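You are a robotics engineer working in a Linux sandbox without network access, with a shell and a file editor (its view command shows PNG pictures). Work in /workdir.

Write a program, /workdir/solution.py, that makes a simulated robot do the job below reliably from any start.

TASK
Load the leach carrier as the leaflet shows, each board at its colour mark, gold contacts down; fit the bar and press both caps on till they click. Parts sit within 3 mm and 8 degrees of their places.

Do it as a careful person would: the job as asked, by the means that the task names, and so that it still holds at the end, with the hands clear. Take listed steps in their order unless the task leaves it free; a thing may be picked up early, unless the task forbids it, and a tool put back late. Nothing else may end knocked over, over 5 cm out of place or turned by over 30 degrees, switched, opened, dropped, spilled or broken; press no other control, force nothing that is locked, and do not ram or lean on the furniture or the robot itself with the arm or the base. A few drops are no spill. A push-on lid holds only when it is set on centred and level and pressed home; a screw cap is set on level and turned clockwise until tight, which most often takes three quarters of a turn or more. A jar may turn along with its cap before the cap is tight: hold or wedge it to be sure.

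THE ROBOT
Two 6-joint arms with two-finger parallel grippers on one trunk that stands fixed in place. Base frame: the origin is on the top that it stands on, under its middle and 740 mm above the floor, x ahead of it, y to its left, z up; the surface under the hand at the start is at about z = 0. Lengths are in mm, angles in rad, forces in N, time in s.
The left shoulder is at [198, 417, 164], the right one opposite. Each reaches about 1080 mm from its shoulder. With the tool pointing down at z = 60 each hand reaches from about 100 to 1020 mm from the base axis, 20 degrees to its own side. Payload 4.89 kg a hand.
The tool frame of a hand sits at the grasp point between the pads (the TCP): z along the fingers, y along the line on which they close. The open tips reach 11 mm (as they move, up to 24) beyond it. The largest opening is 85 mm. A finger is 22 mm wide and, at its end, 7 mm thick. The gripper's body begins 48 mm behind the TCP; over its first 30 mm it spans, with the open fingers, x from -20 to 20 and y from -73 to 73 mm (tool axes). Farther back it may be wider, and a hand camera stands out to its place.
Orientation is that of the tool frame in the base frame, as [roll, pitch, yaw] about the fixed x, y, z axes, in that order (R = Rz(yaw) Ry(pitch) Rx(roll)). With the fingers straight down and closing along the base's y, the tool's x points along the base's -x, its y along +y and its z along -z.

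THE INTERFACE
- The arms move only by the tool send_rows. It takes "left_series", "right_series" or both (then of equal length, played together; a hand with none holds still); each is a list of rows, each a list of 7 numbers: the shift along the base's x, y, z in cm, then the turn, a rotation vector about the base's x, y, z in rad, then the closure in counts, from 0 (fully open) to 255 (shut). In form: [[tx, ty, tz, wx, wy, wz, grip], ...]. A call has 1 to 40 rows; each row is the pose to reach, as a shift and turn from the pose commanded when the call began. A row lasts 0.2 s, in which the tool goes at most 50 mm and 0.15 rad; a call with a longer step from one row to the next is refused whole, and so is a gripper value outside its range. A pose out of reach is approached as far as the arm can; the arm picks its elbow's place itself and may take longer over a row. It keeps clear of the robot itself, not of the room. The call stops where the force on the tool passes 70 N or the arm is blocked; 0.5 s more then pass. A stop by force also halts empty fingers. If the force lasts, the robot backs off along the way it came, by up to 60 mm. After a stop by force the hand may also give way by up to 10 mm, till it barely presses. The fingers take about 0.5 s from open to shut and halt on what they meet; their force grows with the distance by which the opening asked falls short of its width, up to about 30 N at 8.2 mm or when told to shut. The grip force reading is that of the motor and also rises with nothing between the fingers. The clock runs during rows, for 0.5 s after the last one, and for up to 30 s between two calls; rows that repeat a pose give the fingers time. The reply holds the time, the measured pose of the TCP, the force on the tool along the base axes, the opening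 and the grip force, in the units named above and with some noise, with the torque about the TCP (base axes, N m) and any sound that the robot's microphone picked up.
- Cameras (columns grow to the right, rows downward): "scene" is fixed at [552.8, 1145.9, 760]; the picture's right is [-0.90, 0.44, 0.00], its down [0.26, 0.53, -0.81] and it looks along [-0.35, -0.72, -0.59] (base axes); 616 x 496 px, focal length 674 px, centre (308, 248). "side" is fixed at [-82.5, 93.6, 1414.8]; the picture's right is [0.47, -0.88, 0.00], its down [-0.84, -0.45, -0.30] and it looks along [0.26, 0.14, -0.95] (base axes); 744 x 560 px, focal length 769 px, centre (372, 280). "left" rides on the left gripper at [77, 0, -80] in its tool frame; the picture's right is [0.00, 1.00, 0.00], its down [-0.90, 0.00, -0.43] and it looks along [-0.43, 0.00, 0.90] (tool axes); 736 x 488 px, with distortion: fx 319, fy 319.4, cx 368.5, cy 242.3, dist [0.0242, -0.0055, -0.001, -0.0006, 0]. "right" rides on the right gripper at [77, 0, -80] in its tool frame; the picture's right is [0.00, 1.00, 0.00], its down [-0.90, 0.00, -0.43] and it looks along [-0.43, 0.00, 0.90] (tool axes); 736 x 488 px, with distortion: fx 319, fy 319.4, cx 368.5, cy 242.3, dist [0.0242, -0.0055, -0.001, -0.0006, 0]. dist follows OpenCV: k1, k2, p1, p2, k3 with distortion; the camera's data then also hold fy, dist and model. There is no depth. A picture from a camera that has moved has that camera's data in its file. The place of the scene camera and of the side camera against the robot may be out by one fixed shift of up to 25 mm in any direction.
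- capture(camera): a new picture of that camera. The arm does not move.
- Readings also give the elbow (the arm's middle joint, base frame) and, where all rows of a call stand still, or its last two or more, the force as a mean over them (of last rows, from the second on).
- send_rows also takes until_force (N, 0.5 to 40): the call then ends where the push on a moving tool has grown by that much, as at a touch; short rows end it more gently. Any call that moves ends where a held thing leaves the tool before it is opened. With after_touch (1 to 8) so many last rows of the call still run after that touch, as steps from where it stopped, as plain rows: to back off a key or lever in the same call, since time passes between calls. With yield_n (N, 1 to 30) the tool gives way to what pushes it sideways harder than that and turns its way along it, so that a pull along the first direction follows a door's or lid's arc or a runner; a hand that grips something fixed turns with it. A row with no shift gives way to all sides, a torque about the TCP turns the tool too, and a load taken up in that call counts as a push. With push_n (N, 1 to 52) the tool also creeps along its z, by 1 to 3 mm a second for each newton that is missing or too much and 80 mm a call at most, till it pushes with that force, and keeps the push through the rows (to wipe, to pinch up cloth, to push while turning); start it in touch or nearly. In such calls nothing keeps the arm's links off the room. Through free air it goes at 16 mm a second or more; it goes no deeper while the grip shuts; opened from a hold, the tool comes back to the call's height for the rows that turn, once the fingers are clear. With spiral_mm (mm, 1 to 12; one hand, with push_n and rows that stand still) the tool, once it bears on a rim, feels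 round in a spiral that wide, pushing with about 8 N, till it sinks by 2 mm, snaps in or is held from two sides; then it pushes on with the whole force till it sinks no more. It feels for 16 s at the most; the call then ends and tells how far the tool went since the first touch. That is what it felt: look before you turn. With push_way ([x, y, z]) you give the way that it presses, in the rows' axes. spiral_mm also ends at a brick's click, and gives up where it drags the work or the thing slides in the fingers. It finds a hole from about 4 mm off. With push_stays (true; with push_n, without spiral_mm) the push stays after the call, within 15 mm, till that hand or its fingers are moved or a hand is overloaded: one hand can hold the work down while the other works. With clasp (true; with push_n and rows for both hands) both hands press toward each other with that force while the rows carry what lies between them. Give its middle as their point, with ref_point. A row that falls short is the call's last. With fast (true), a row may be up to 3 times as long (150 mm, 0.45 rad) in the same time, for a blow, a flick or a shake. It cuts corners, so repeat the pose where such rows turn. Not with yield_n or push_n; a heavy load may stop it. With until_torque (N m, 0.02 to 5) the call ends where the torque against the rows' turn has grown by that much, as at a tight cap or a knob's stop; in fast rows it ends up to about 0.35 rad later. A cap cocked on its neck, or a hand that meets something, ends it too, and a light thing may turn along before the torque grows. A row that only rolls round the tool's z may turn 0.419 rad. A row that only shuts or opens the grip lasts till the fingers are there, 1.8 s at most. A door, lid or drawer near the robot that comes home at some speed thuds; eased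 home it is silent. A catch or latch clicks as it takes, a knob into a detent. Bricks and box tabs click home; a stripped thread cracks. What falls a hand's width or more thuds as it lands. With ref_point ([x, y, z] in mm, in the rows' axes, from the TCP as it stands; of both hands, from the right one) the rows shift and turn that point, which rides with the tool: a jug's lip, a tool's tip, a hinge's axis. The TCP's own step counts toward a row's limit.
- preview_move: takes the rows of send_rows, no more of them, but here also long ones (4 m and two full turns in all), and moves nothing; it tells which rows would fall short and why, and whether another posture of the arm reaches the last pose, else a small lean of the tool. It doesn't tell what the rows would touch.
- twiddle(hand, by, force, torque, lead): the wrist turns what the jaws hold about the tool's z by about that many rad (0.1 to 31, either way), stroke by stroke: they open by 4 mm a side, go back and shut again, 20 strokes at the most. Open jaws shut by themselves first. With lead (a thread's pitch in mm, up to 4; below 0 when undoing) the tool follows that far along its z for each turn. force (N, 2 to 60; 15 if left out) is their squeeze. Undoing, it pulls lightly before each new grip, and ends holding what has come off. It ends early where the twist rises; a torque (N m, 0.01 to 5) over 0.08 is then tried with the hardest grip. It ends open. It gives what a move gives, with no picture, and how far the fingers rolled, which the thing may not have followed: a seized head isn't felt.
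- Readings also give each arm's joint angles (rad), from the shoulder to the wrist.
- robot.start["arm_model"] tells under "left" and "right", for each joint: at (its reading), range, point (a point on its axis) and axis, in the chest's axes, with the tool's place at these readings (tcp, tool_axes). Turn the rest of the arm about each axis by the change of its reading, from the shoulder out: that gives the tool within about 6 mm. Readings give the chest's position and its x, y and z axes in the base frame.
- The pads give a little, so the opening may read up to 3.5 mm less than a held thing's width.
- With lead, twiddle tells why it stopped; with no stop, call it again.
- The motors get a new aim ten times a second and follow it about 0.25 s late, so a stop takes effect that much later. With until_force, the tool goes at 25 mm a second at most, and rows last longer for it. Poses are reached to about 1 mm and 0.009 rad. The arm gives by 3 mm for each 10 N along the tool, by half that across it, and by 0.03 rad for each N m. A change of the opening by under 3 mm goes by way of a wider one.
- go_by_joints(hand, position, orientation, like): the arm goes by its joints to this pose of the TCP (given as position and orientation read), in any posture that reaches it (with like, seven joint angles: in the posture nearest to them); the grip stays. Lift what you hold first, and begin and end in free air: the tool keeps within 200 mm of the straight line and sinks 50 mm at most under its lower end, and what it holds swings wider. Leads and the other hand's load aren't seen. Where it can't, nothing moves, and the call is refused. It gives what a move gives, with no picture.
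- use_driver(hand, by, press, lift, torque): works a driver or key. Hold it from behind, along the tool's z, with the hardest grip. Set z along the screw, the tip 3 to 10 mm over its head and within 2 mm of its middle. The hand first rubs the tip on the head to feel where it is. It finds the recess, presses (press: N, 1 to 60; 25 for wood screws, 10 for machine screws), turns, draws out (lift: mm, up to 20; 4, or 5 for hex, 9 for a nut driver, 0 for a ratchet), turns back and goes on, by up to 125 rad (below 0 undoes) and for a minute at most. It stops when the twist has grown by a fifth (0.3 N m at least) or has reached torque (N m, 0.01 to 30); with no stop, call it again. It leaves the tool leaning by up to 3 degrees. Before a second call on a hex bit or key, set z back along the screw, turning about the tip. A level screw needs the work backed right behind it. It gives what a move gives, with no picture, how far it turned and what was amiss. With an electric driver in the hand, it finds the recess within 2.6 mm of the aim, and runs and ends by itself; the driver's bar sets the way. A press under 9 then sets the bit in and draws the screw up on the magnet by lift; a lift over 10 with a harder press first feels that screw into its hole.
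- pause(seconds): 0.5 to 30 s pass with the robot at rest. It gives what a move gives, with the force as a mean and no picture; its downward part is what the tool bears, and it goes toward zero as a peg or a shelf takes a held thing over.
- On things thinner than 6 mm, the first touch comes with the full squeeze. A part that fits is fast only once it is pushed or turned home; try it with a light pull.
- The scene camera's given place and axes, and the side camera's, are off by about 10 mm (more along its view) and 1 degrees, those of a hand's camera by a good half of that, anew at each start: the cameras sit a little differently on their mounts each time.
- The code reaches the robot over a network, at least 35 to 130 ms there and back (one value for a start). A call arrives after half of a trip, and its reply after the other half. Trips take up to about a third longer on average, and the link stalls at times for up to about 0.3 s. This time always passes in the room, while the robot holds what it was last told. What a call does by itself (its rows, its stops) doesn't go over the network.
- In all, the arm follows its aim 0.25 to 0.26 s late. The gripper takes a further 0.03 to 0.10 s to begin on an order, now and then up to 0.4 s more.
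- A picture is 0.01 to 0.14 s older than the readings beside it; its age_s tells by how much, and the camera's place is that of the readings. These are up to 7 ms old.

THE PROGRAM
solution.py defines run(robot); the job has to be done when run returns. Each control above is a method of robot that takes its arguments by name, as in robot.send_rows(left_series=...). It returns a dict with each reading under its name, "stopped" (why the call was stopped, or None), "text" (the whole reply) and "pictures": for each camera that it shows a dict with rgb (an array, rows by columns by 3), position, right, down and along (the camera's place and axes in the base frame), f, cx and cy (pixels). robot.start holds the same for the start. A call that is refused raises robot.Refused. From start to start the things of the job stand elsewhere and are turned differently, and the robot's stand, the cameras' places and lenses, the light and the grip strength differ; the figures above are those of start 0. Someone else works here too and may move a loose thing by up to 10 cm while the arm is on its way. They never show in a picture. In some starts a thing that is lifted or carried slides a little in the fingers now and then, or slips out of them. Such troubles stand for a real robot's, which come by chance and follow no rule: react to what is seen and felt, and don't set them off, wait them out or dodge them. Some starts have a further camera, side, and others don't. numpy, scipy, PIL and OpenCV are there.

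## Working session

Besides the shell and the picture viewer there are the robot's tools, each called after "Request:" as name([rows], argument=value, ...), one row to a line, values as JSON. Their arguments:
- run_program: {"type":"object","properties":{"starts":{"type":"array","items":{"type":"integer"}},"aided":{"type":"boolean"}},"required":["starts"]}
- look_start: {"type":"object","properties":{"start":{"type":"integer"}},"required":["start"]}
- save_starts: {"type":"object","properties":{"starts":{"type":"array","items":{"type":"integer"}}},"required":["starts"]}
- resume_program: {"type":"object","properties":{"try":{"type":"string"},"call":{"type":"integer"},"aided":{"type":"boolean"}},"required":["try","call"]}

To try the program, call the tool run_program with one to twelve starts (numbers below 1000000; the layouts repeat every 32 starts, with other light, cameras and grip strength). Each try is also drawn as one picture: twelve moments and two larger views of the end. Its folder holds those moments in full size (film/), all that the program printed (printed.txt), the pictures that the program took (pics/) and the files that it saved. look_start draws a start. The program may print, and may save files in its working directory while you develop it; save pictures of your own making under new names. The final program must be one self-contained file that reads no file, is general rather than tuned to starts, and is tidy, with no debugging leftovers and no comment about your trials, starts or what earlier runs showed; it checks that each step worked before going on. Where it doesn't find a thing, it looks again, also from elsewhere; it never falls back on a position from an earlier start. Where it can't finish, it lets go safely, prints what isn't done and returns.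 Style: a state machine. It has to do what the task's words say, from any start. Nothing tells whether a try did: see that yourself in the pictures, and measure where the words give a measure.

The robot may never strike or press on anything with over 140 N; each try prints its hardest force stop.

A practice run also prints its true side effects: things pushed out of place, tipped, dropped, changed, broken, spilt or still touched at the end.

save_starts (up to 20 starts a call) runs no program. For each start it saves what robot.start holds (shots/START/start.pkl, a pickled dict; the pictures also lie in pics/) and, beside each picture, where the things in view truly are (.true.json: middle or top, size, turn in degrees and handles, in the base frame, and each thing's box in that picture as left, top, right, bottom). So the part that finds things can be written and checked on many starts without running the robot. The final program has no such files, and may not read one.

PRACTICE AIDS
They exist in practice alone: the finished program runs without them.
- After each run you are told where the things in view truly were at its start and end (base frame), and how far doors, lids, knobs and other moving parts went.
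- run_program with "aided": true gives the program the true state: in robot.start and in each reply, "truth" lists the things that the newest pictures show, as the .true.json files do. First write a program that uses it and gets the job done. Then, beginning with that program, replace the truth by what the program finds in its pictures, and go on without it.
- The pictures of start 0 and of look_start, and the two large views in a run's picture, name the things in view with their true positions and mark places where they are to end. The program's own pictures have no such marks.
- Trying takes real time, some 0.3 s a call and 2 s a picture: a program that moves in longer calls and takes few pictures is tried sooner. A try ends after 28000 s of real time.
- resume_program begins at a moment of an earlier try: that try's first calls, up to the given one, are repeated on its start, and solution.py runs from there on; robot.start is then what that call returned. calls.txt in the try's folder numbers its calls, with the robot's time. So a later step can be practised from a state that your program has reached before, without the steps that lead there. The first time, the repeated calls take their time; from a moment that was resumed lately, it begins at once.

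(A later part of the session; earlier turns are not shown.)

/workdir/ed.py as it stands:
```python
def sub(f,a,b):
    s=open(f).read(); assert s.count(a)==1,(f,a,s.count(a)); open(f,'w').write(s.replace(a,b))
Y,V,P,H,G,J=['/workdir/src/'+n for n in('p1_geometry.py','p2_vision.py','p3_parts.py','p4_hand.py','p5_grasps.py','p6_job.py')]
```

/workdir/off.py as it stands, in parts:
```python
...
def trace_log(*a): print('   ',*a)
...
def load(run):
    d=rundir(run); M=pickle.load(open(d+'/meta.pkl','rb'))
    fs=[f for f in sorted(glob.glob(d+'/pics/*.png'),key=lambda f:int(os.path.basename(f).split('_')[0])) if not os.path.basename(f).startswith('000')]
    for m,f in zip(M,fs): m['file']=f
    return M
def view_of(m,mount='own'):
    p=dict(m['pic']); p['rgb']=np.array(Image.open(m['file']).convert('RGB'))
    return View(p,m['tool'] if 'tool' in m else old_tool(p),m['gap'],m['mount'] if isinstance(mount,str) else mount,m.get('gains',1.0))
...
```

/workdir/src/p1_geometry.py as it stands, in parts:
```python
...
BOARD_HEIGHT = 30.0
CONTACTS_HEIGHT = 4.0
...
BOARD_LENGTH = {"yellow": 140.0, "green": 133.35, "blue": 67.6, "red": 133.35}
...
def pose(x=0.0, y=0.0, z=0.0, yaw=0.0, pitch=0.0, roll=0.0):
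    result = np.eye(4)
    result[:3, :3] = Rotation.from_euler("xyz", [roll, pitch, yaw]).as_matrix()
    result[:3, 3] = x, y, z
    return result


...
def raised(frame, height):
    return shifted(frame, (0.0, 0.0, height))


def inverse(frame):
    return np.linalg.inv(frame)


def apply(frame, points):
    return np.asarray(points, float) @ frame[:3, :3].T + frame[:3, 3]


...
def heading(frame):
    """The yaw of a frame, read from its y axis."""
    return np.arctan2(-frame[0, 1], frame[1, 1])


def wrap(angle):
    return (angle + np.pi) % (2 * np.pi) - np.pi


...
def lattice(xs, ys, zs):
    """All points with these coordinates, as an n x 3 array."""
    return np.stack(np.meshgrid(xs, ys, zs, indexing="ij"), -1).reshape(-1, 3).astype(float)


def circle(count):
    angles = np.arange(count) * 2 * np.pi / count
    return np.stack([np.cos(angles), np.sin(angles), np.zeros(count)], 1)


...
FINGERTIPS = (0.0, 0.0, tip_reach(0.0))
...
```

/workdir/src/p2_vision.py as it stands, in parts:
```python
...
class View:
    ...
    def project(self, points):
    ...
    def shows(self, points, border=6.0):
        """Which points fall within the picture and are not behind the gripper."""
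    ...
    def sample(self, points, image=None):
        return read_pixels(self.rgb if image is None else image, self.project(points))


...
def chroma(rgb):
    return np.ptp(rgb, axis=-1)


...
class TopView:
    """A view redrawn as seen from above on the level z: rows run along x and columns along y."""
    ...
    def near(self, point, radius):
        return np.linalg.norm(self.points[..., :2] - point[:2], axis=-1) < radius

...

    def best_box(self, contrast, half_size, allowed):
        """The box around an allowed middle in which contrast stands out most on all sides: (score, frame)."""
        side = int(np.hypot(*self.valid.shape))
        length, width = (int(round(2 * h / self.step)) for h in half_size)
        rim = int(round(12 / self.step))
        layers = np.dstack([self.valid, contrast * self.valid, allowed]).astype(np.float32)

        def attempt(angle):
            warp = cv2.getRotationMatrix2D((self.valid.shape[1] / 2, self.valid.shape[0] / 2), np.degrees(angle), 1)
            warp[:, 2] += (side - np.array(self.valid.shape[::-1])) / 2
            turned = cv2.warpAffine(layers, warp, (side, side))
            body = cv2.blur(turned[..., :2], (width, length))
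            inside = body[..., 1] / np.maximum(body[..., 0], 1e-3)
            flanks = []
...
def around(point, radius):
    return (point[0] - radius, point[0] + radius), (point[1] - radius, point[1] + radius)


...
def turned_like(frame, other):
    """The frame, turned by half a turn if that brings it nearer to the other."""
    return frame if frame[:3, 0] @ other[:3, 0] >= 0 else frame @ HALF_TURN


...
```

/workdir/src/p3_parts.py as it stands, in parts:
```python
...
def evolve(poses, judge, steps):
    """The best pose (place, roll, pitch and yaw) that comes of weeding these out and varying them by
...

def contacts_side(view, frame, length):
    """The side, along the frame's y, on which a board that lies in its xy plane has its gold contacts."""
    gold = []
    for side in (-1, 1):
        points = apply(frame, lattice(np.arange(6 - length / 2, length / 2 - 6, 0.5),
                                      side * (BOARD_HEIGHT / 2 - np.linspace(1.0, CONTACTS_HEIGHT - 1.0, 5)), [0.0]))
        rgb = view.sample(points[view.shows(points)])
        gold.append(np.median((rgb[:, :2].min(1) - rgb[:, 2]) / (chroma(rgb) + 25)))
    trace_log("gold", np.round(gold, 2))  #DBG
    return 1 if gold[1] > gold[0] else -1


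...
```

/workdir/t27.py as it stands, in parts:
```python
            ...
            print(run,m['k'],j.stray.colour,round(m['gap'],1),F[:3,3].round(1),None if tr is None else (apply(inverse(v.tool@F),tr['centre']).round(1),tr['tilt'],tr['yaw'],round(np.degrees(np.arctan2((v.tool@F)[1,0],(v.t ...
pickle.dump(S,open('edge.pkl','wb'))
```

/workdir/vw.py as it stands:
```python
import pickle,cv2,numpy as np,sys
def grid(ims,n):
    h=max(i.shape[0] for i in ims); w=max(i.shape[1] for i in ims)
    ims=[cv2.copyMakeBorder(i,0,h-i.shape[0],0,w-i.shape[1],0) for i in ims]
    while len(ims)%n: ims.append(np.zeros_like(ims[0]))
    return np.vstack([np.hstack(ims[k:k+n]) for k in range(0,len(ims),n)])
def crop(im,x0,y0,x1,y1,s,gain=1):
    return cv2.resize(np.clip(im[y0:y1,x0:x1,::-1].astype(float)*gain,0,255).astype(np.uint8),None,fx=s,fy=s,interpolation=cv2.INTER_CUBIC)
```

```bash
cd /workdir && export OMP_NUM_THREADS=1 OPENBLAS_NUM_THREADS=1 && cat > t28.py <<'EOF'
exec(open('off.py').read())
S=pickle.load(open('edge.pkl','rb'))
sel=[s for s in S if (s['run'],s['k']) in (('043:30',69),('043:7',42),('043:7',50),('043:27',134),('043:12',106),('043:21',156),('043:12',71),('033:18',73))]
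ims=[]
for s in sel:
    v=view_of(s['m']); im=np.clip(v.rgb,0,255).astype(np.uint8).copy(); L=BOARD_LENGTH[s['colour']]
    F=v.tool@s['held']
    c=v.project(apply(F,[(-L/2,0,0),(L/2,0,0),(L/2,0,-30),(-L/2,0,-30)]))
    im=cv2.resize(im[0:440,218:518,::-1],None,fx=1.3,fy=1.3,interpolation=cv2.INTER_CUBIC)
    for p in c: cv2.circle(im,tuple(int(x) for x in (p-(218,0))*1.3),3,(0,255,0),1)
    cv2.putText(im,s['run']+' %d'%s['k'],(2,20),0,.6,(0,255,0),1); ims.append(im)
cv2.imwrite('v/a.png',grid(ims,4))
EOF
python3 t28.py
```

```text
(no output)
```

View /workdir/v/a.png

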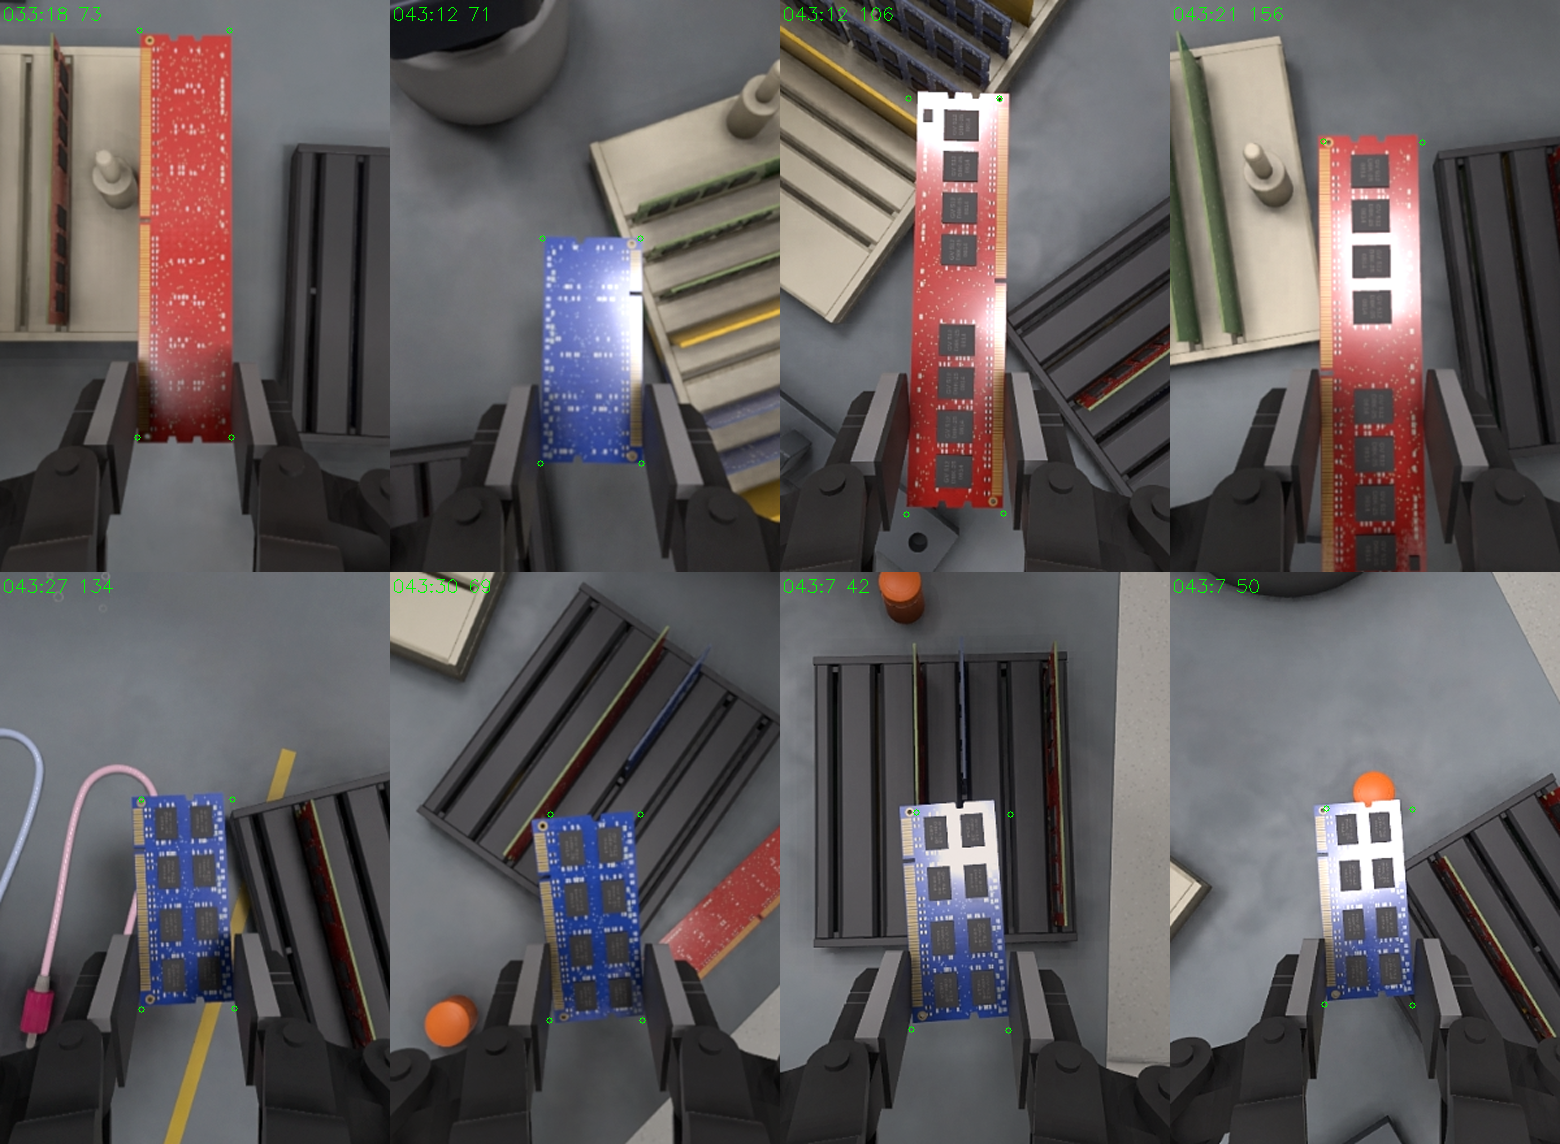

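```bash
cd /workdir && export OMP_NUM_THREADS=1 OPENBLAS_NUM_THREADS=1 && cp -r src src_old43 && python3 - <<'EOF'
from ed import *
s=open(P).read()
a=s.index('def contacts_side'); b=s.index('# ----',a)
s=s[:a]+'''def outline_board(view, guess, length):
    """The frame, within the guess's xy plane, of a board that shows its face to the camera."""
    step, reach = 0.25, 9.0
    xs, ys = (np.arange(-half - reach, half + reach, step) for half in (length / 2, BOARD_HEIGHT / 2))

    def best_shift(rgb, seen, size):
        """How plain two edges that lie this far apart are along the first axis, and their shift."""
        change = np.tanh(np.linalg.norm(rgb[4:] - rgb[:-4], axis=2) / 0.3) * seen[2:-2]
        profile = cv2.GaussianBlur(change.mean(1), (0, 0), 0.4 / step).ravel()
        pairs = profile[:-round(size / step)] + profile[round(size / step):]
        return pairs.max(), step * (np.argmax(pairs) + 2) - reach

    def attempt(frame):
        points = apply(frame, lattice(xs, ys, [0.0])).reshape(len(xs), len(ys), 3)
        rgb, seen = np.log(view.sample(points).clip(0) + 20), view.shows(points)
        inner = round(1.3 * reach / step)
        merit, y = best_shift(rgb[inner:-inner].swapaxes(0, 1), seen[inner:-inner].T, BOARD_HEIGHT)
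        _, x = best_shift(rgb[:, inner:-inner], seen[:, inner:-inner], length)
        return merit, frame @ pose(x, y)

    merit, frame = max((attempt(guess @ pose(yaw=yaw)) for yaw in np.radians(np.arange(-12, 12.1, 0.5))), key=lambda r: r[0])
    trace_log("outline", round(merit, 2), np.round((inverse(guess) @ frame)[:2, 3], 1), round(np.degrees(heading(inverse(guess) @ frame)), 1))  #DBG
    return frame


def contacts_evidence(view, frame, length):
    """Above zero if a board that lies in the frame's xy plane shows its gold contacts toward y, else below."""
    gold = []
    for side in (-1, 1):
        points = apply(frame, lattice(np.arange(6 - length / 2, length / 2 - 6, 0.5),
                                      side * (BOARD_HEIGHT / 2 - np.linspace(1.0, CONTACTS_HEIGHT - 1.0, 5)), [0.0]))
        rgb = view.sample(points[view.shows(points)])
        gold.append(np.median((rgb[:, :2].min(1) - rgb[:, 2]) / (chroma(rgb) + 25)))
    trace_log("gold", np.round(gold, 2))  #DBG
    return gold[1] - gold[0]


'''+s[b:]
open(P,'w').write(s)
EOF
cat > t28.py <<'EOF'
exec(open('off.py').read())
S=pickle.load(open('edge.pkl','rb'))
ims=[]
for s in S:
    v=view_of(s['m']); L=BOARD_LENGTH[s['colour']]
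    flat=s['held']@pose(z=-15)@pose(roll=np.pi/2)
    if flat[2,2]>0: flat=flat@pose(roll=np.pi)
    if flat[0,0]<0: flat=flat@pose(yaw=np.pi)
    G=v.tool@flat; t=time.time(); print(s['run'],s['k'],s['colour'], None if s['truth'] is None else (apply(inverse(G),s['truth']['centre']).round(1), round(np.degrees(wrap(2*(np.radians(s['truth']['yaw'])-np.arctan2(G[1,0],G[0,0])))/2),1)))
    F=outline_board(v,G,L); contacts_evidence(v,F,L)
    pts=apply(F,lattice(np.arange(-76,76,.4),np.arange(-22,22,.4),[0])).reshape(380,-1,3)
    im=np.clip(v.sample(pts),0,255).astype(np.uint8)[:,:,::-1].copy()
    for x in(-L/2,L/2):
        for y in(-15,15): cv2.circle(im,(int((y+22)/.4),int((x+76)/.4)),3,(0,255,0),1)
    cv2.putText(im,s['run'][1:]+' %d'%s['k'],(2,12),0,.45,(0,255,0),1); ims.append(im)
print(time.time()-t)
cv2.imwrite('v/a.png',grid(ims,14))
EOF
python3 t28.py | paste - - - 
```

```text
027:11 49 green (array([-0.8,  1.2,  1.8]), 1.0)	    outline 1.24 [1.5 0.8] 0.5	    gold [-0.14  0.62]
027:12 29 yellow (array([ 3.2,  0.5, -0.3]), -0.0)	    outline 0.88 [ 2.5 -0.3] -0.0	    gold [0.61 0.63]
030:45 27 yellow (array([-1.5, -0.8, -0.2]), -0.8)	    outline 0.92 [-0.7  0. ] -0.5	    gold [0.69 0.72]
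033:17 45 blue None	    outline 1.13 [0.7 0.3] 1.5	    gold [-0.74  0.37]
033:18 73 red None	    outline 1.3 [-1.5 -0.3] -0.0	    gold [0.04 0.41]
033:19 65 red None	    outline 0.87 [ 3.2 -0.6] -1.0	    gold [ 0.29 -0.  ]
033:21 44 blue None	    outline 1.13 [5.8 2.6] -1.5	    gold [-0.7  -0.11]
033:21 57 blue None	    outline 1.2 [ 4.3 -1. ] 3.5	    gold [ 0.3  -0.76]
033:23 71 red None	    outline 0.9 [ 1.2 -0.5] -0.5	    gold [ 0.37 -0.02]
036:25 26 yellow None	    outline 0.83 [ 0.  -0.3] 0.0	    gold [0.6 0.6]
036:29 43 blue None	    outline 1.13 [5.5 2. ] 0.5	    gold [-0.49  0.39]
043:12 47 blue (array([ 0.9, -0.9, -0.4]), -1.0)	    outline 1.25 [1.3 3. ] -1.5	    gold [-0.76 -0.09]
043:12 71 blue (array([ 0.2,  0.1, -0.9]), -0.2)	    outline 1.1 [ 3.9 -1.7] 4.0	    gold [-0.09 -0.74]
043:12 87 blue (array([-0.7,  0. ,  0.1]), 0.3)	    outline 1.0 [5.8 0.1] 8.0	    gold [-0.71  0.17]
043:12 106 red (array([ 2.3, -0.8, -0. ]), -1.0)	    outline 1.15 [ 2.2 -1.5] -1.0	    gold [0.32 0.02]
043:12 121 red (array([2.4, 0.7, 0.8]), 0.9)	    outline 0.9 [3.5 0.8] 1.0	    gold [0.35 0.02]
043:21 24 yellow (array([ 1.8, -1.6,  0.5]), -0.9)	    outline 1.46 [ 3.  -1.3] -1.0	    gold [0.6 0.6]
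043:21 54 blue (array([2. , 0.7, 0.2]), 2.3)	    outline 1.17 [5.7 1.6] 1.0	    gold [-0.68  0.18]
043:21 86 blue (array([-0.1,  0.3,  1.1]), 1.3)	    outline 1.12 [4.3 0.9] -1.0	    gold [-0.66  0.13]
043:21 145 blue (array([ 1.8,  0.6, -0.1]), 2.2)	    outline 1.26 [ 4.5 -6.1] 2.5	    gold [-0.12 -0.28]
043:21 156 red (array([ 1.9,  0.3, -0. ]), 1.1)	    outline 0.86 [2.2 1. ] 0.5	    gold [-0.01  0.35]
043:21 174 red (array([1.1, 0.1, 0.2]), 1.8)	    outline 0.89 [1.5 0.1] 2.0	    gold [0.02 0.38]
043:27 112 blue (array([ 0.9, -0.2,  0.4]), -0.4)	    outline 1.03 [ 1.7 -4. ] -0.5	    gold [-0.17 -0.69]
043:27 134 blue (array([1.7, 0.7, 0.1]), 2.6)	    outline 1.24 [ 5.8 -1.4] 3.0	    gold [-0.17 -0.75]
043:30 69 blue (array([-3.5,  2.1,  5.8]), 5.3)	    outline 1.18 [ 0.4 -1.2] 7.0	    gold [-0.73 -0.74]
043:7 42 blue (array([2.5, 2.2, 0.1]), 4.8)	    outline 1.22 [ 4.3 -0.6] 5.5	    gold [-0.17 -0.69]
043:7 50 blue (array([ 2.8,  2. , -0.2]), 4.5)	    outline 1.15 [6.6 2.5] 4.0	    gold [-0.47  0.28]
043:7 80 blue (array([-1.2,  0.8,  0.8]), -0.1)	    outline 1.17 [0.1 2.2] -2.5	    gold [-0.7   0.19]
0.6357531547546387		
```

View /workdir/v/a.png

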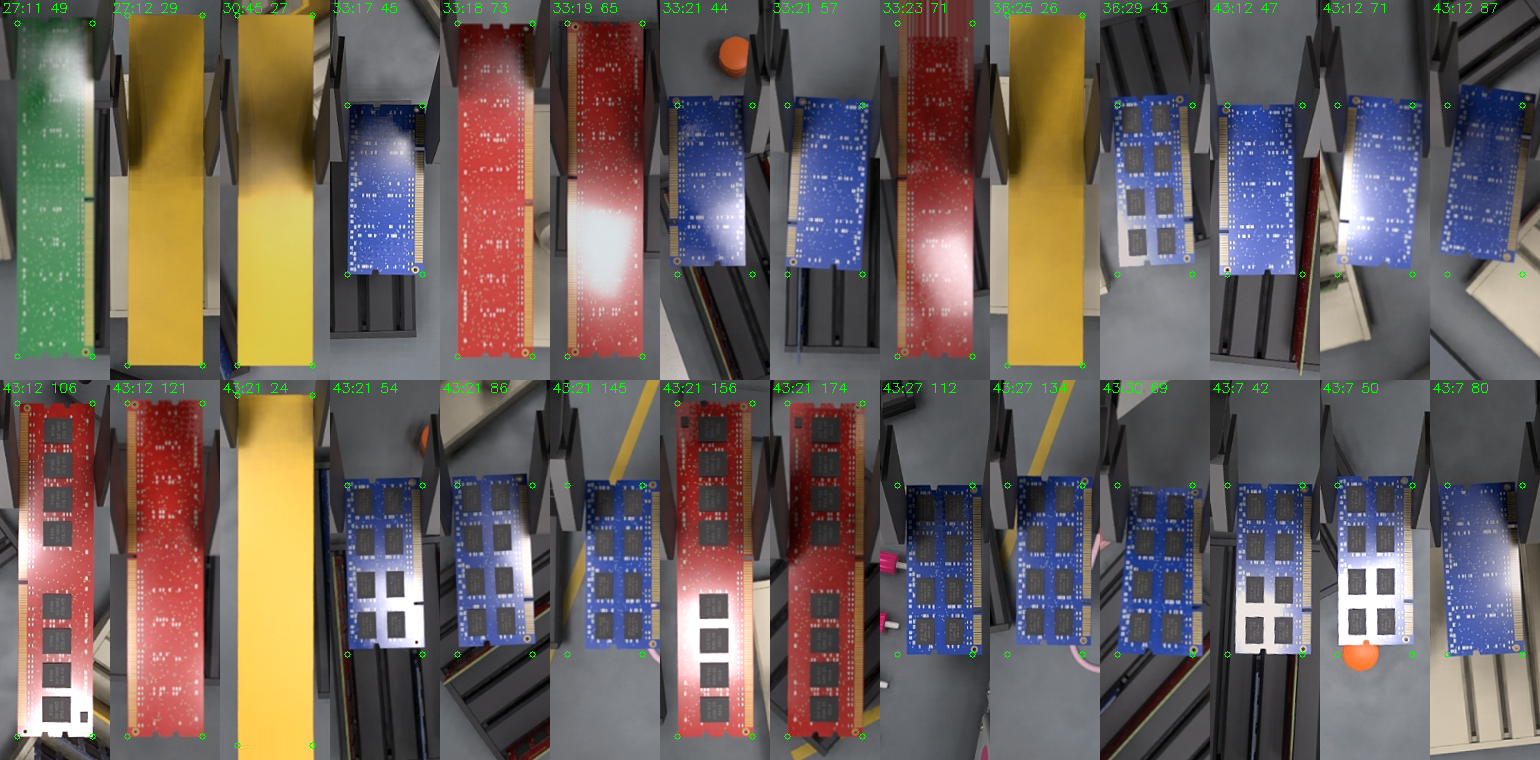

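```bash
cd /workdir && export OMP_NUM_THREADS=1 OPENBLAS_NUM_THREADS=1 && python3 - <<'EOF'
from ed import *
s=open(P).read()
a=s.index('def outline_board'); b=s.index('def contacts_evidence',a)
s=s[:a]+'''def outline_board(view, guess, length):
    """The frame of a board that is held level near the guess and shows its face to the camera."""
    top = TopView(view, guess[2, 3], around(guess[:3, 3], length / 2 + 25), 0.5)
    saturation, glare = chroma(top.rgb) / (top.rgb.max(2) + 20), top.rgb[..., 2]
    vivid = np.maximum(np.clip((saturation - 0.14) / 0.12, 0, 1), np.clip((glare - 170) / 30, 0, 1))
    score, frame = top.best_box(vivid, (length / 2, BOARD_HEIGHT / 2), top.near(guess[:3, 3], 9.0), 4.0)
    frame = turned_like(raised(frame, guess[2, 3]), guess)
    trace_log("outline", round(score, 2), np.round((inverse(guess) @ frame)[:2, 3], 1), round(np.degrees(heading(inverse(guess) @ frame)), 1))  #DBG
    return frame


'''+s[b:]
open(P,'w').write(s)
sub(V,'def best_box(self, contrast, half_size, allowed):','def best_box(self, contrast, half_size, allowed, rim=12.0):')
sub(V,'''        length, width = (int(round(2 * h / self.step)) for h in half_size)
        rim = int(round(12 / self.step))
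''','''        length, width, rim = (int(round(size / self.step)) for size in (2 * half_size[0], 2 * half_size[1], rim))
''')
EOF
python3 t28.py | paste - - - 
```

```text
027:11 49 green (array([-0.8,  1.2,  1.8]), 1.0)	    outline 1.27 [8.8 0.6] 0.0	    gold [-0.15  0.6 ]
027:12 29 yellow (array([ 3.2,  0.5, -0.3]), -0.0)	    outline 0.92 [ 3.  -0.5] 0.5	    gold [0.61 0.63]
030:45 27 yellow (array([-1.5, -0.8, -0.2]), -0.8)	    outline 0.96 [0.  0.5] -1.3	    gold [0.69 0.72]
033:17 45 blue None	    outline 0.9 [ 1.3 -0.2] 1.2	    gold [-0.75  0.23]
033:18 73 red None	    outline 0.92 [-1.2  0.1] -0.8	    gold [0.04 0.41]
033:19 65 red None	    outline 0.94 [ 3.7 -0.1] -1.3	    gold [ 0.27 -0.01]
033:21 44 blue None	    outline 0.91 [ 2.1 -0.8] -1.5	    gold [ 0.36 -0.53]
033:21 57 blue None	    outline 0.92 [2.5 0.9] 0.0	    gold [ 0.03 -0.74]
033:23 71 red None	    outline 0.95 [ 1.2 -0.6] -0.6	    gold [ 0.37 -0.01]
036:25 26 yellow None	    outline 0.93 [ 0.5 -0. ] -0.2	    gold [0.6 0.6]
036:29 43 blue None	    outline 0.71 [1.5 1.3] 3.5	    gold [-0.53  0.4 ]
043:12 47 blue (array([ 0.9, -0.9, -0.4]), -1.0)	    outline 0.92 [ 1.6 -0.3] -2.0	    gold [ 0.3  -0.76]
043:12 71 blue (array([ 0.2,  0.1, -0.9]), -0.2)	    outline 0.94 [0.6 0.2] -1.2	    gold [ 0.1  -0.72]
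043:12 87 blue (array([-0.7,  0. ,  0.1]), 0.3)	    outline 0.9 [-0.5 -0.5] 0.8	    gold [-0.66  0.29]
043:12 106 red (array([ 2.3, -0.8, -0. ]), -1.0)	    outline 0.73 [ 3.1 -1.1] -1.0	    gold [0.3  0.01]
043:12 121 red (array([2.4, 0.7, 0.8]), 0.9)	    outline 0.95 [3.7 0.5] 1.4	    gold [0.36 0.02]
043:21 24 yellow (array([ 1.8, -1.6,  0.5]), -0.9)	    outline 0.74 [-3.5 -0.9] -1.4	    gold [0.6 0.6]
043:21 54 blue (array([2. , 0.7, 0.2]), 2.3)	    outline 0.51 [3.  0.9] 2.3	    gold [-0.69  0.16]
043:21 86 blue (array([-0.1,  0.3,  1.1]), 1.3)	    outline 0.6 [4.5 0. ] 1.3	    gold [-0.7   0.12]
043:21 145 blue (array([ 1.8,  0.6, -0.1]), 2.2)	    outline 0.63 [2.5 0.1] 3.7	    gold [-0.72  0.29]
043:21 156 red (array([ 1.9,  0.3, -0. ]), 1.1)	    outline 0.77 [2.2 0.5] 1.1	    gold [-0.01  0.34]
043:21 174 red (array([1.1, 0.1, 0.2]), 1.8)	    outline 0.77 [1.6 0.6] 1.3	    gold [0.02 0.38]
043:27 112 blue (array([ 0.9, -0.2,  0.4]), -0.4)	    outline 0.71 [ 2.1 -0.8] -0.9	    gold [-0.74  0.37]
043:27 134 blue (array([1.7, 0.7, 0.1]), 2.6)	    outline 0.69 [2.5 1.9] 0.6	    gold [-0.69  0.4 ]
043:30 69 blue (array([-3.5,  2.1,  5.8]), 5.3)	    outline 0.71 [7.8 3.6] 33.8	    gold [-0.57 -0.08]
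043:7 42 blue (array([2.5, 2.2, 0.1]), 4.8)	    outline 0.68 [3.3 2.1] 5.3	    gold [-0.59  0.27]
043:7 50 blue (array([ 2.8,  2. , -0.2]), 4.5)	    outline 0.58 [-8.  -0.3] 11.0	    gold [-0.56 -0.37]
043:7 80 blue (array([-1.2,  0.8,  0.8]), -0.1)	    outline 0.78 [0.  0.6] -0.6	    gold [-0.69  0.13]
0.3708927631378174		
```

View /workdir/v/a.png

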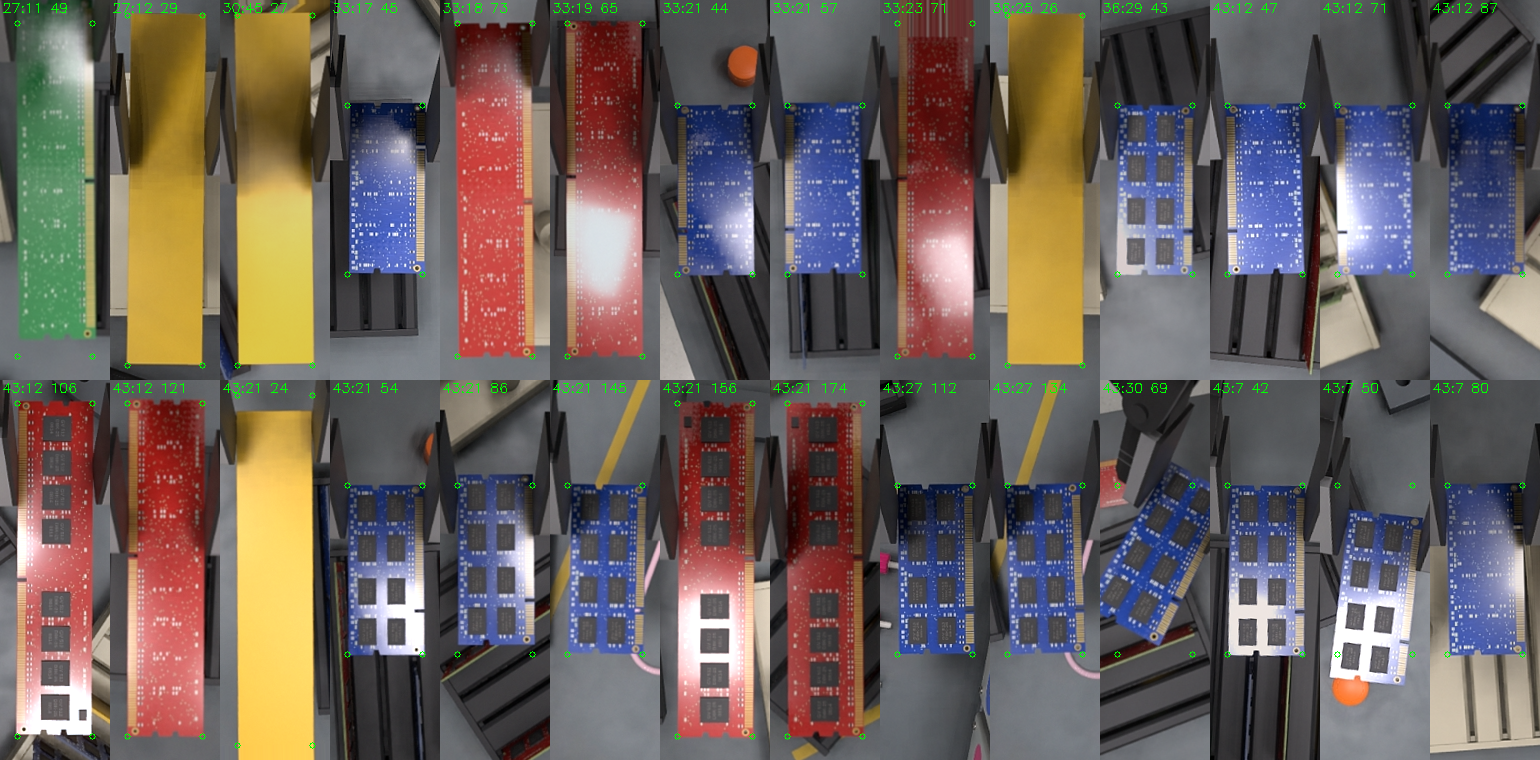

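```bash
cd /workdir && export OMP_NUM_THREADS=1 OPENBLAS_NUM_THREADS=1 && cp src_old43/p2_vision.py src/p2_vision.py && python3 - <<'EOF'
from ed import *
s=open(P).read()
a=s.index('def outline_board'); b=s.index('def contacts_evidence',a)
s=s[:a]+'''def outline_board(view, guess, length):
    """The frame, within the guess's xy plane, of a board that shows its face to the camera: vivid or
    glaring just inside its outline, and dull just outside."""
    step, rim, reach = 0.4, 2.4, 8.0
    xs, ys = (np.arange(-half - rim, half + rim, step) + step / 2 for half in (length / 2, BOARD_HEIGHT / 2))
    depth = np.minimum.outer(length / 2 - np.abs(xs), BOARD_HEIGHT / 2 - np.abs(ys))
    border = (np.sign(depth) * (depth < rim)).astype(np.float32)
    xs, ys = (np.arange(line[0] - reach, line[-1] + reach + step / 2, step) for line in (xs, ys))

    def attempt(frame):
        points = apply(frame, lattice(xs, ys, [0.0])).reshape(len(xs), len(ys), 3)
        rgb = view.sample(points)
        vivid = np.maximum((chroma(rgb) / (rgb.max(2) + 20) - 0.2) / 0.06, (rgb[..., 2] - 185) / 15).clip(-1, 1)
        scores = cv2.matchTemplate((vivid * view.shows(points)).astype(np.float32), border, cv2.TM_CCORR)
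        _, score, _, (column, row) = cv2.minMaxLoc(scores)
        return score / np.abs(border).sum(), frame @ pose(row * step - reach, column * step - reach)

    score, frame = max((attempt(guess @ pose(yaw=yaw)) for yaw in np.radians(np.arange(-10, 10.1, 0.5))), key=lambda r: r[0])
    trace_log("outline", round(score, 2), np.round((inverse(guess) @ frame)[:2, 3], 1), round(np.degrees(heading(inverse(guess) @ frame)), 1))  #DBG
    return frame


'''+s[b:]
open(P,'w').write(s)
EOF
python3 t28.py | paste - - - 
```

```text
027:11 49 green (array([-0.8,  1.2,  1.8]), 1.0)	    outline 0.54 [2.  0.4] 0.5	    gold [-0.15  0.61]
027:12 29 yellow (array([ 3.2,  0.5, -0.3]), -0.0)	    outline 0.38 [ 3.2 -0.8] 0.5	    gold [0.61 0.63]
030:45 27 yellow (array([-1.5, -0.8, -0.2]), -0.8)	    outline 0.41 [-0.4  0.4] -0.5	    gold [0.69 0.72]
033:17 45 blue None	    outline 0.54 [1.2 0. ] 1.0	    gold [-0.75  0.3 ]
033:18 73 red None	    outline 0.55 [-0.8 -0.4] -0.0	    gold [0.03 0.41]
033:19 65 red None	    outline 0.44 [3.6 0.3] -2.0	    gold [ 0.25 -0.01]
033:21 44 blue None	    outline 0.49 [ 2.4 -0.5] -1.5	    gold [ 0.33 -0.53]
033:21 57 blue None	    outline 0.45 [2.4 0.4] 0.5	    gold [ 0.21 -0.75]
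033:23 71 red None	    outline 0.45 [ 1.6 -1.2] 0.0	    gold [ 0.37 -0.01]
036:25 26 yellow None	    outline 0.38 [ 0.4 -0.4] 0.0	    gold [0.6 0.6]
036:29 43 blue None	    outline 0.44 [1.5 0.9] 3.5	    gold [-0.53  0.36]
043:12 47 blue (array([ 0.9, -0.9, -0.4]), -1.0)	    outline 0.51 [ 1.6 -0.4] -1.0	    gold [ 0.33 -0.75]
043:12 71 blue (array([ 0.2,  0.1, -0.9]), -0.2)	    outline 0.55 [ 0.8 -0. ] -0.5	    gold [ 0.13 -0.71]
043:12 87 blue (array([-0.7,  0. ,  0.1]), 0.3)	    outline 0.49 [-0.4 -0.4] 0.5	    gold [-0.65  0.29]
043:12 106 red (array([ 2.3, -0.8, -0. ]), -1.0)	    outline 0.5 [ 2.4 -1.3] -1.5	    gold [0.32 0.02]
043:12 121 red (array([2.4, 0.7, 0.8]), 0.9)	    outline 0.4 [3.6 2. ] 0.0	    gold [0.3  0.01]
043:21 24 yellow (array([ 1.8, -1.6,  0.5]), -0.9)	    outline 0.53 [-6.  -1.5] -1.0	    gold [0.6 0.6]
043:21 54 blue (array([2. , 0.7, 0.2]), 2.3)	    outline 0.43 [3.6 1. ] 3.0	    gold [-0.69  0.17]
043:21 86 blue (array([-0.1,  0.3,  1.1]), 1.3)	    outline 0.39 [0.8 0. ] 0.5	    gold [-0.68  0.12]
043:21 145 blue (array([ 1.8,  0.6, -0.1]), 2.2)	    outline 0.45 [2.4 0.5] 2.5	    gold [-0.72  0.38]
043:21 156 red (array([ 1.9,  0.3, -0. ]), 1.1)	    outline 0.44 [2.4 0.8] 1.0	    gold [-0.    0.35]
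043:21 174 red (array([1.1, 0.1, 0.2]), 1.8)	    outline 0.39 [2.  0.1] 1.5	    gold [0.01 0.38]
043:27 112 blue (array([ 0.9, -0.2,  0.4]), -0.4)	    outline 0.52 [ 2.  -0.8] -1.0	    gold [-0.74  0.36]
043:27 134 blue (array([1.7, 0.7, 0.1]), 2.6)	    outline 0.48 [1.9 1.3] 2.5	    gold [-0.7   0.32]
043:30 69 blue (array([-3.5,  2.1,  5.8]), 5.3)	    outline 0.35 [0.4 0.8] 1.5	    gold [-0.73 -0.69]
043:7 42 blue (array([2.5, 2.2, 0.1]), 4.8)	    outline 0.5 [3.4 2.3] 5.5	    gold [-0.58  0.32]
043:7 50 blue (array([ 2.8,  2. , -0.2]), 4.5)	    outline 0.51 [2.6 2.2] 4.5	    gold [-0.58  0.28]
043:7 80 blue (array([-1.2,  0.8,  0.8]), -0.1)	    outline 0.41 [0.  0.8] -0.0	    gold [-0.69  0.17]
0.6305444240570068		
```

View /workdir/v/a.png

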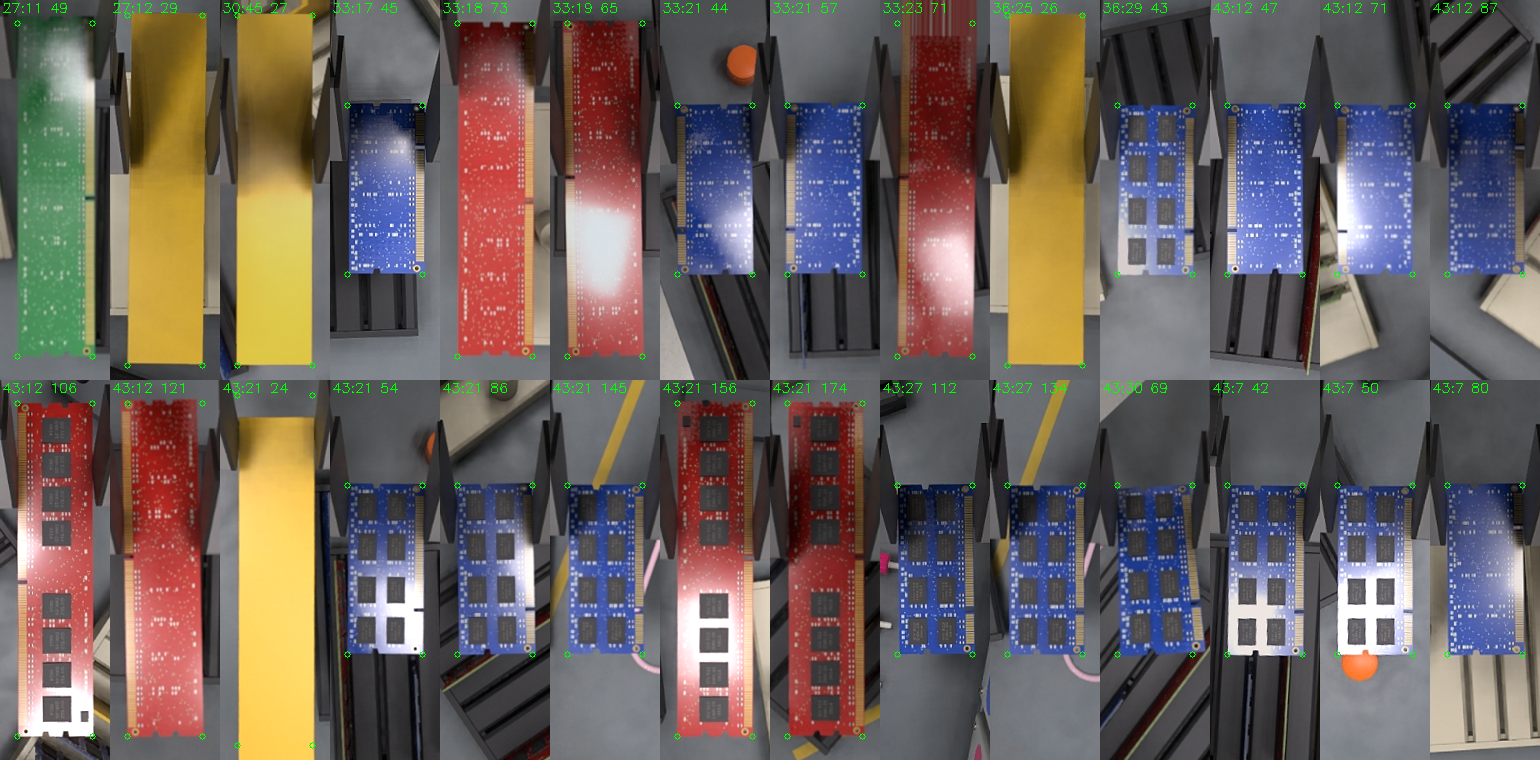

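```bash
cd /workdir && export OMP_NUM_THREADS=1 OPENBLAS_NUM_THREADS=1 MALLOC_TRIM_THRESHOLD_=1000000000 MALLOC_MMAP_THRESHOLD_=1000000000 && python3 - <<'EOF'
from ed import *
s=open(P).read()
a=s.index('def outline_board'); b=s.index('def contacts_evidence',a)
s=s[:a]+'''def outline_board(view, guess, length):
    """The frame of a board that is held by its edges, near the guess and with z across its face: vivid or
    glaring just inside its outline and dull just outside. It may have swung round the fingertips."""
    vivid = np.maximum((chroma(view.rgb) / (view.rgb.max(2) + 20) - 0.2) / 0.06, (view.rgb[..., 2] - 185) / 15).clip(-1, 1)
    pivot, usual = apply(inverse(guess) @ view.tool, FINGERTIPS) * (1, 0, 0), np.array([4.0, 1.5, 1.0, 0.03, 0.2, 0.06])
    points, signs = [], []
    for inset in (-1.7, -0.6, 0.6, 1.7):
        x, y = length / 2 - inset, BOARD_HEIGHT / 2 - inset
        points += [*lattice(np.linspace(-x, x, 24), [-y, y], [0.0]), *lattice([-x, x], np.linspace(-y, y, 12), [0.0])]
        signs += [np.sign(inset)] * 72

    def judge(poses, fineness):
        axes = Rotation.from_euler("xyz", poses[:, 3:]).as_matrix()
        places = apply(guess, pivot + poses[:, None, :3] + (points - pivot) @ axes.transpose(0, 2, 1))
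        merit = np.mean(view.sample(places, vivid) * view.shows(places) * signs, 1)
        return merit - 0.004 * np.sum((poses / usual) ** 2, 1)

    best = evolve(np.random.default_rng(0).normal(size=(4000, 6)) * usual, judge, usual / 2)
    trace_log("outline", round(judge(best[None], 0)[0], 2), np.round(best[:3], 1), np.round(np.degrees(best[3:]), 1))  #DBG
    return guess @ pose(*pivot + best[:3], *best[:2:-1]) @ pose(*-pivot)


'''+s[b:]
open(P,'w').write(s)
EOF
sed -i 's/F=outline_board(v,G,L); contacts_evidence(v,F,L)/F=outline_board(v,G,L); contacts_evidence(v,F,L); print("miss",None if s["truth"] is None else apply(inverse(F),s["truth"]["centre"]).round(1))/; s/print(s\[.run.\],s\[.k.\],s\[.colour.\], None.*$/print(s["run"],s["k"])/' t28.py; python3 t28.py | paste - - - - 
```

```text
027:11 49	    outline 0.61 [-3.2 -0.2  0.1] [-0.2 -3.3  0.7]	    gold [-0.15  0.63]	miss [ 2.4  0.7 -1.3]
027:12 29	    outline 0.48 [-0.1 -0.3  0.3] [ 0.5 -4.3 -0.3]	    gold [0.61 0.62]	miss [ 3.2  0.8 -1.6]
030:45 27	    outline 0.5 [-0.9  0.1  1. ] [-0.2 -0.6 -0.7]	    gold [0.69 0.72]	miss [-0.6 -0.8 -1.2]
033:17 45	    outline 0.6 [ 1.6 -0.  -2.2] [-0.3 -1.   0.8]	    gold [-0.74  0.25]	miss None
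033:18 73	    outline 0.6 [-5.3  0.1  0.7] [-0.5 -2.5 -0.1]	    gold [0.03 0.4 ]	miss None
033:19 65	    outline 0.48 [1.2 0.5 0.2] [-1.5 -3.2 -1.6]	    gold [ 0.28 -0.01]	miss None
033:21 44	    outline 0.58 [ 4.   0.2 -0.4] [-1.   5.1 -1.6]	    gold [ 0.25 -0.53]	miss None
033:21 57	    outline 0.53 [ 2.7  0.5 -0.5] [0.4 1.1 0.2]	    gold [ 0.18 -0.75]	miss None
033:23 71	    outline 0.48 [ 0.  -0.7  0.5] [ 0.2 -2.1 -0.5]	    gold [ 0.37 -0.01]	miss None
036:25 26	    outline 0.47 [-3.1  0.1 -0. ] [-0.  -4.8 -0.3]	    gold [0.59 0.6 ]	miss None
036:29 43	    outline 0.53 [ 3.5  0.  -1.2] [-0.2  6.   3.1]	    gold [-0.49  0.25]	miss None
043:12 47	    outline 0.58 [ 1.5  0.6 -0.8] [ 0.3 -0.9 -2.1]	    gold [ 0.28 -0.75]	miss [-0.5 -0.8  0.1]
043:12 71	    outline 0.6 [ 0.9  0.2 -1.8] [-0.1 -2.7 -0.4]	    gold [ 0.13 -0.71]	miss [-0.7  0.   0.1]
043:12 87	    outline 0.57 [ 0.4 -0.7 -0.3] [0.3 3.6 0.5]	    gold [-0.65  0.27]	miss [-1.2  0.6  1.4]
043:12 106	    outline 0.52 [ 1.1 -0.2  0.7] [-1.2 -0.8 -1.5]	    gold [0.31 0.01]	miss [ 1.1  0.2 -1.1]
043:12 121	    outline 0.47 [ 0.7  1.6 -0.1] [-0.7 -4.8  0.3]	    gold [0.34 0.01]	miss [ 1.7 -1.  -0.1]
043:21 24	    outline 0.56 [3.  0.  1.5] [-0.5 -1.6 -1. ]	    gold [0.6 0.6]	miss [-1.3 -0.7 -2.5]
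043:21 54	    outline 0.5 [ 3.1 -0.2 -0.6] [-0.2 -1.9  3.2]	    gold [-0.7   0.15]	miss [-1.1  0.   0.2]
043:21 86	    outline 0.46 [ 0.2  0.  -0.1] [-1.3 -1.9  0.3]	    gold [-0.68  0.13]	miss [-0.3  0.2  0.6]
043:21 145	    outline 0.54 [2.9 0.1 0.2] [-0.6  4.1  1.8]	    gold [-0.72  0.38]	miss [-1.1 -0.   0.9]
043:21 156	    outline 0.5 [ 0.6  0.4 -0.1] [ 0.6 -2.6  1.2]	    gold [-0.01  0.35]	miss [ 1.2 -0.4 -0.4]
043:21 174	    outline 0.46 [-0.3  0.   0.9] [ 1.1 -2.9  1.6]	    gold [0.02 0.38]	miss [ 1.3 -0.2 -1.2]
043:27 112	    outline 0.57 [ 3.1 -1.1 -0.1] [-0.4  3.7 -0.2]	    gold [-0.75  0.31]	miss [-2.3  0.9  1.5]
043:27 134	    outline 0.55 [ 3.1  0.5 -0.3] [-0.1  3.6  2.7]	    gold [-0.71  0.15]	miss [-1.5 -0.5  1.4]
043:30 69	    outline 0.5 [-0.4 -0.1 -0.6] [  0.2 -18.5   4.4]	    gold [-0.74  0.21]	miss [-1.6  1.2  1.6]
043:7 42	    outline 0.55 [ 4.   0.5 -0.3] [1.3 1.  6. ]	    gold [-0.57  0.29]	miss [-1.4  0.1  0.6]
043:7 50	    outline 0.56 [3.5 0.7 0.4] [-0.6  3.9  4.7]	    gold [-0.56  0.26]	miss [-0.6 -0.   0.5]
043:7 80	    outline 0.48 [4.8 1.1 0.5] [-1.4 15.4 -1.8]	    gold [-0.71 -0.12]	miss [-6.5 -0.   3.2]
1.2304110527038574			
```

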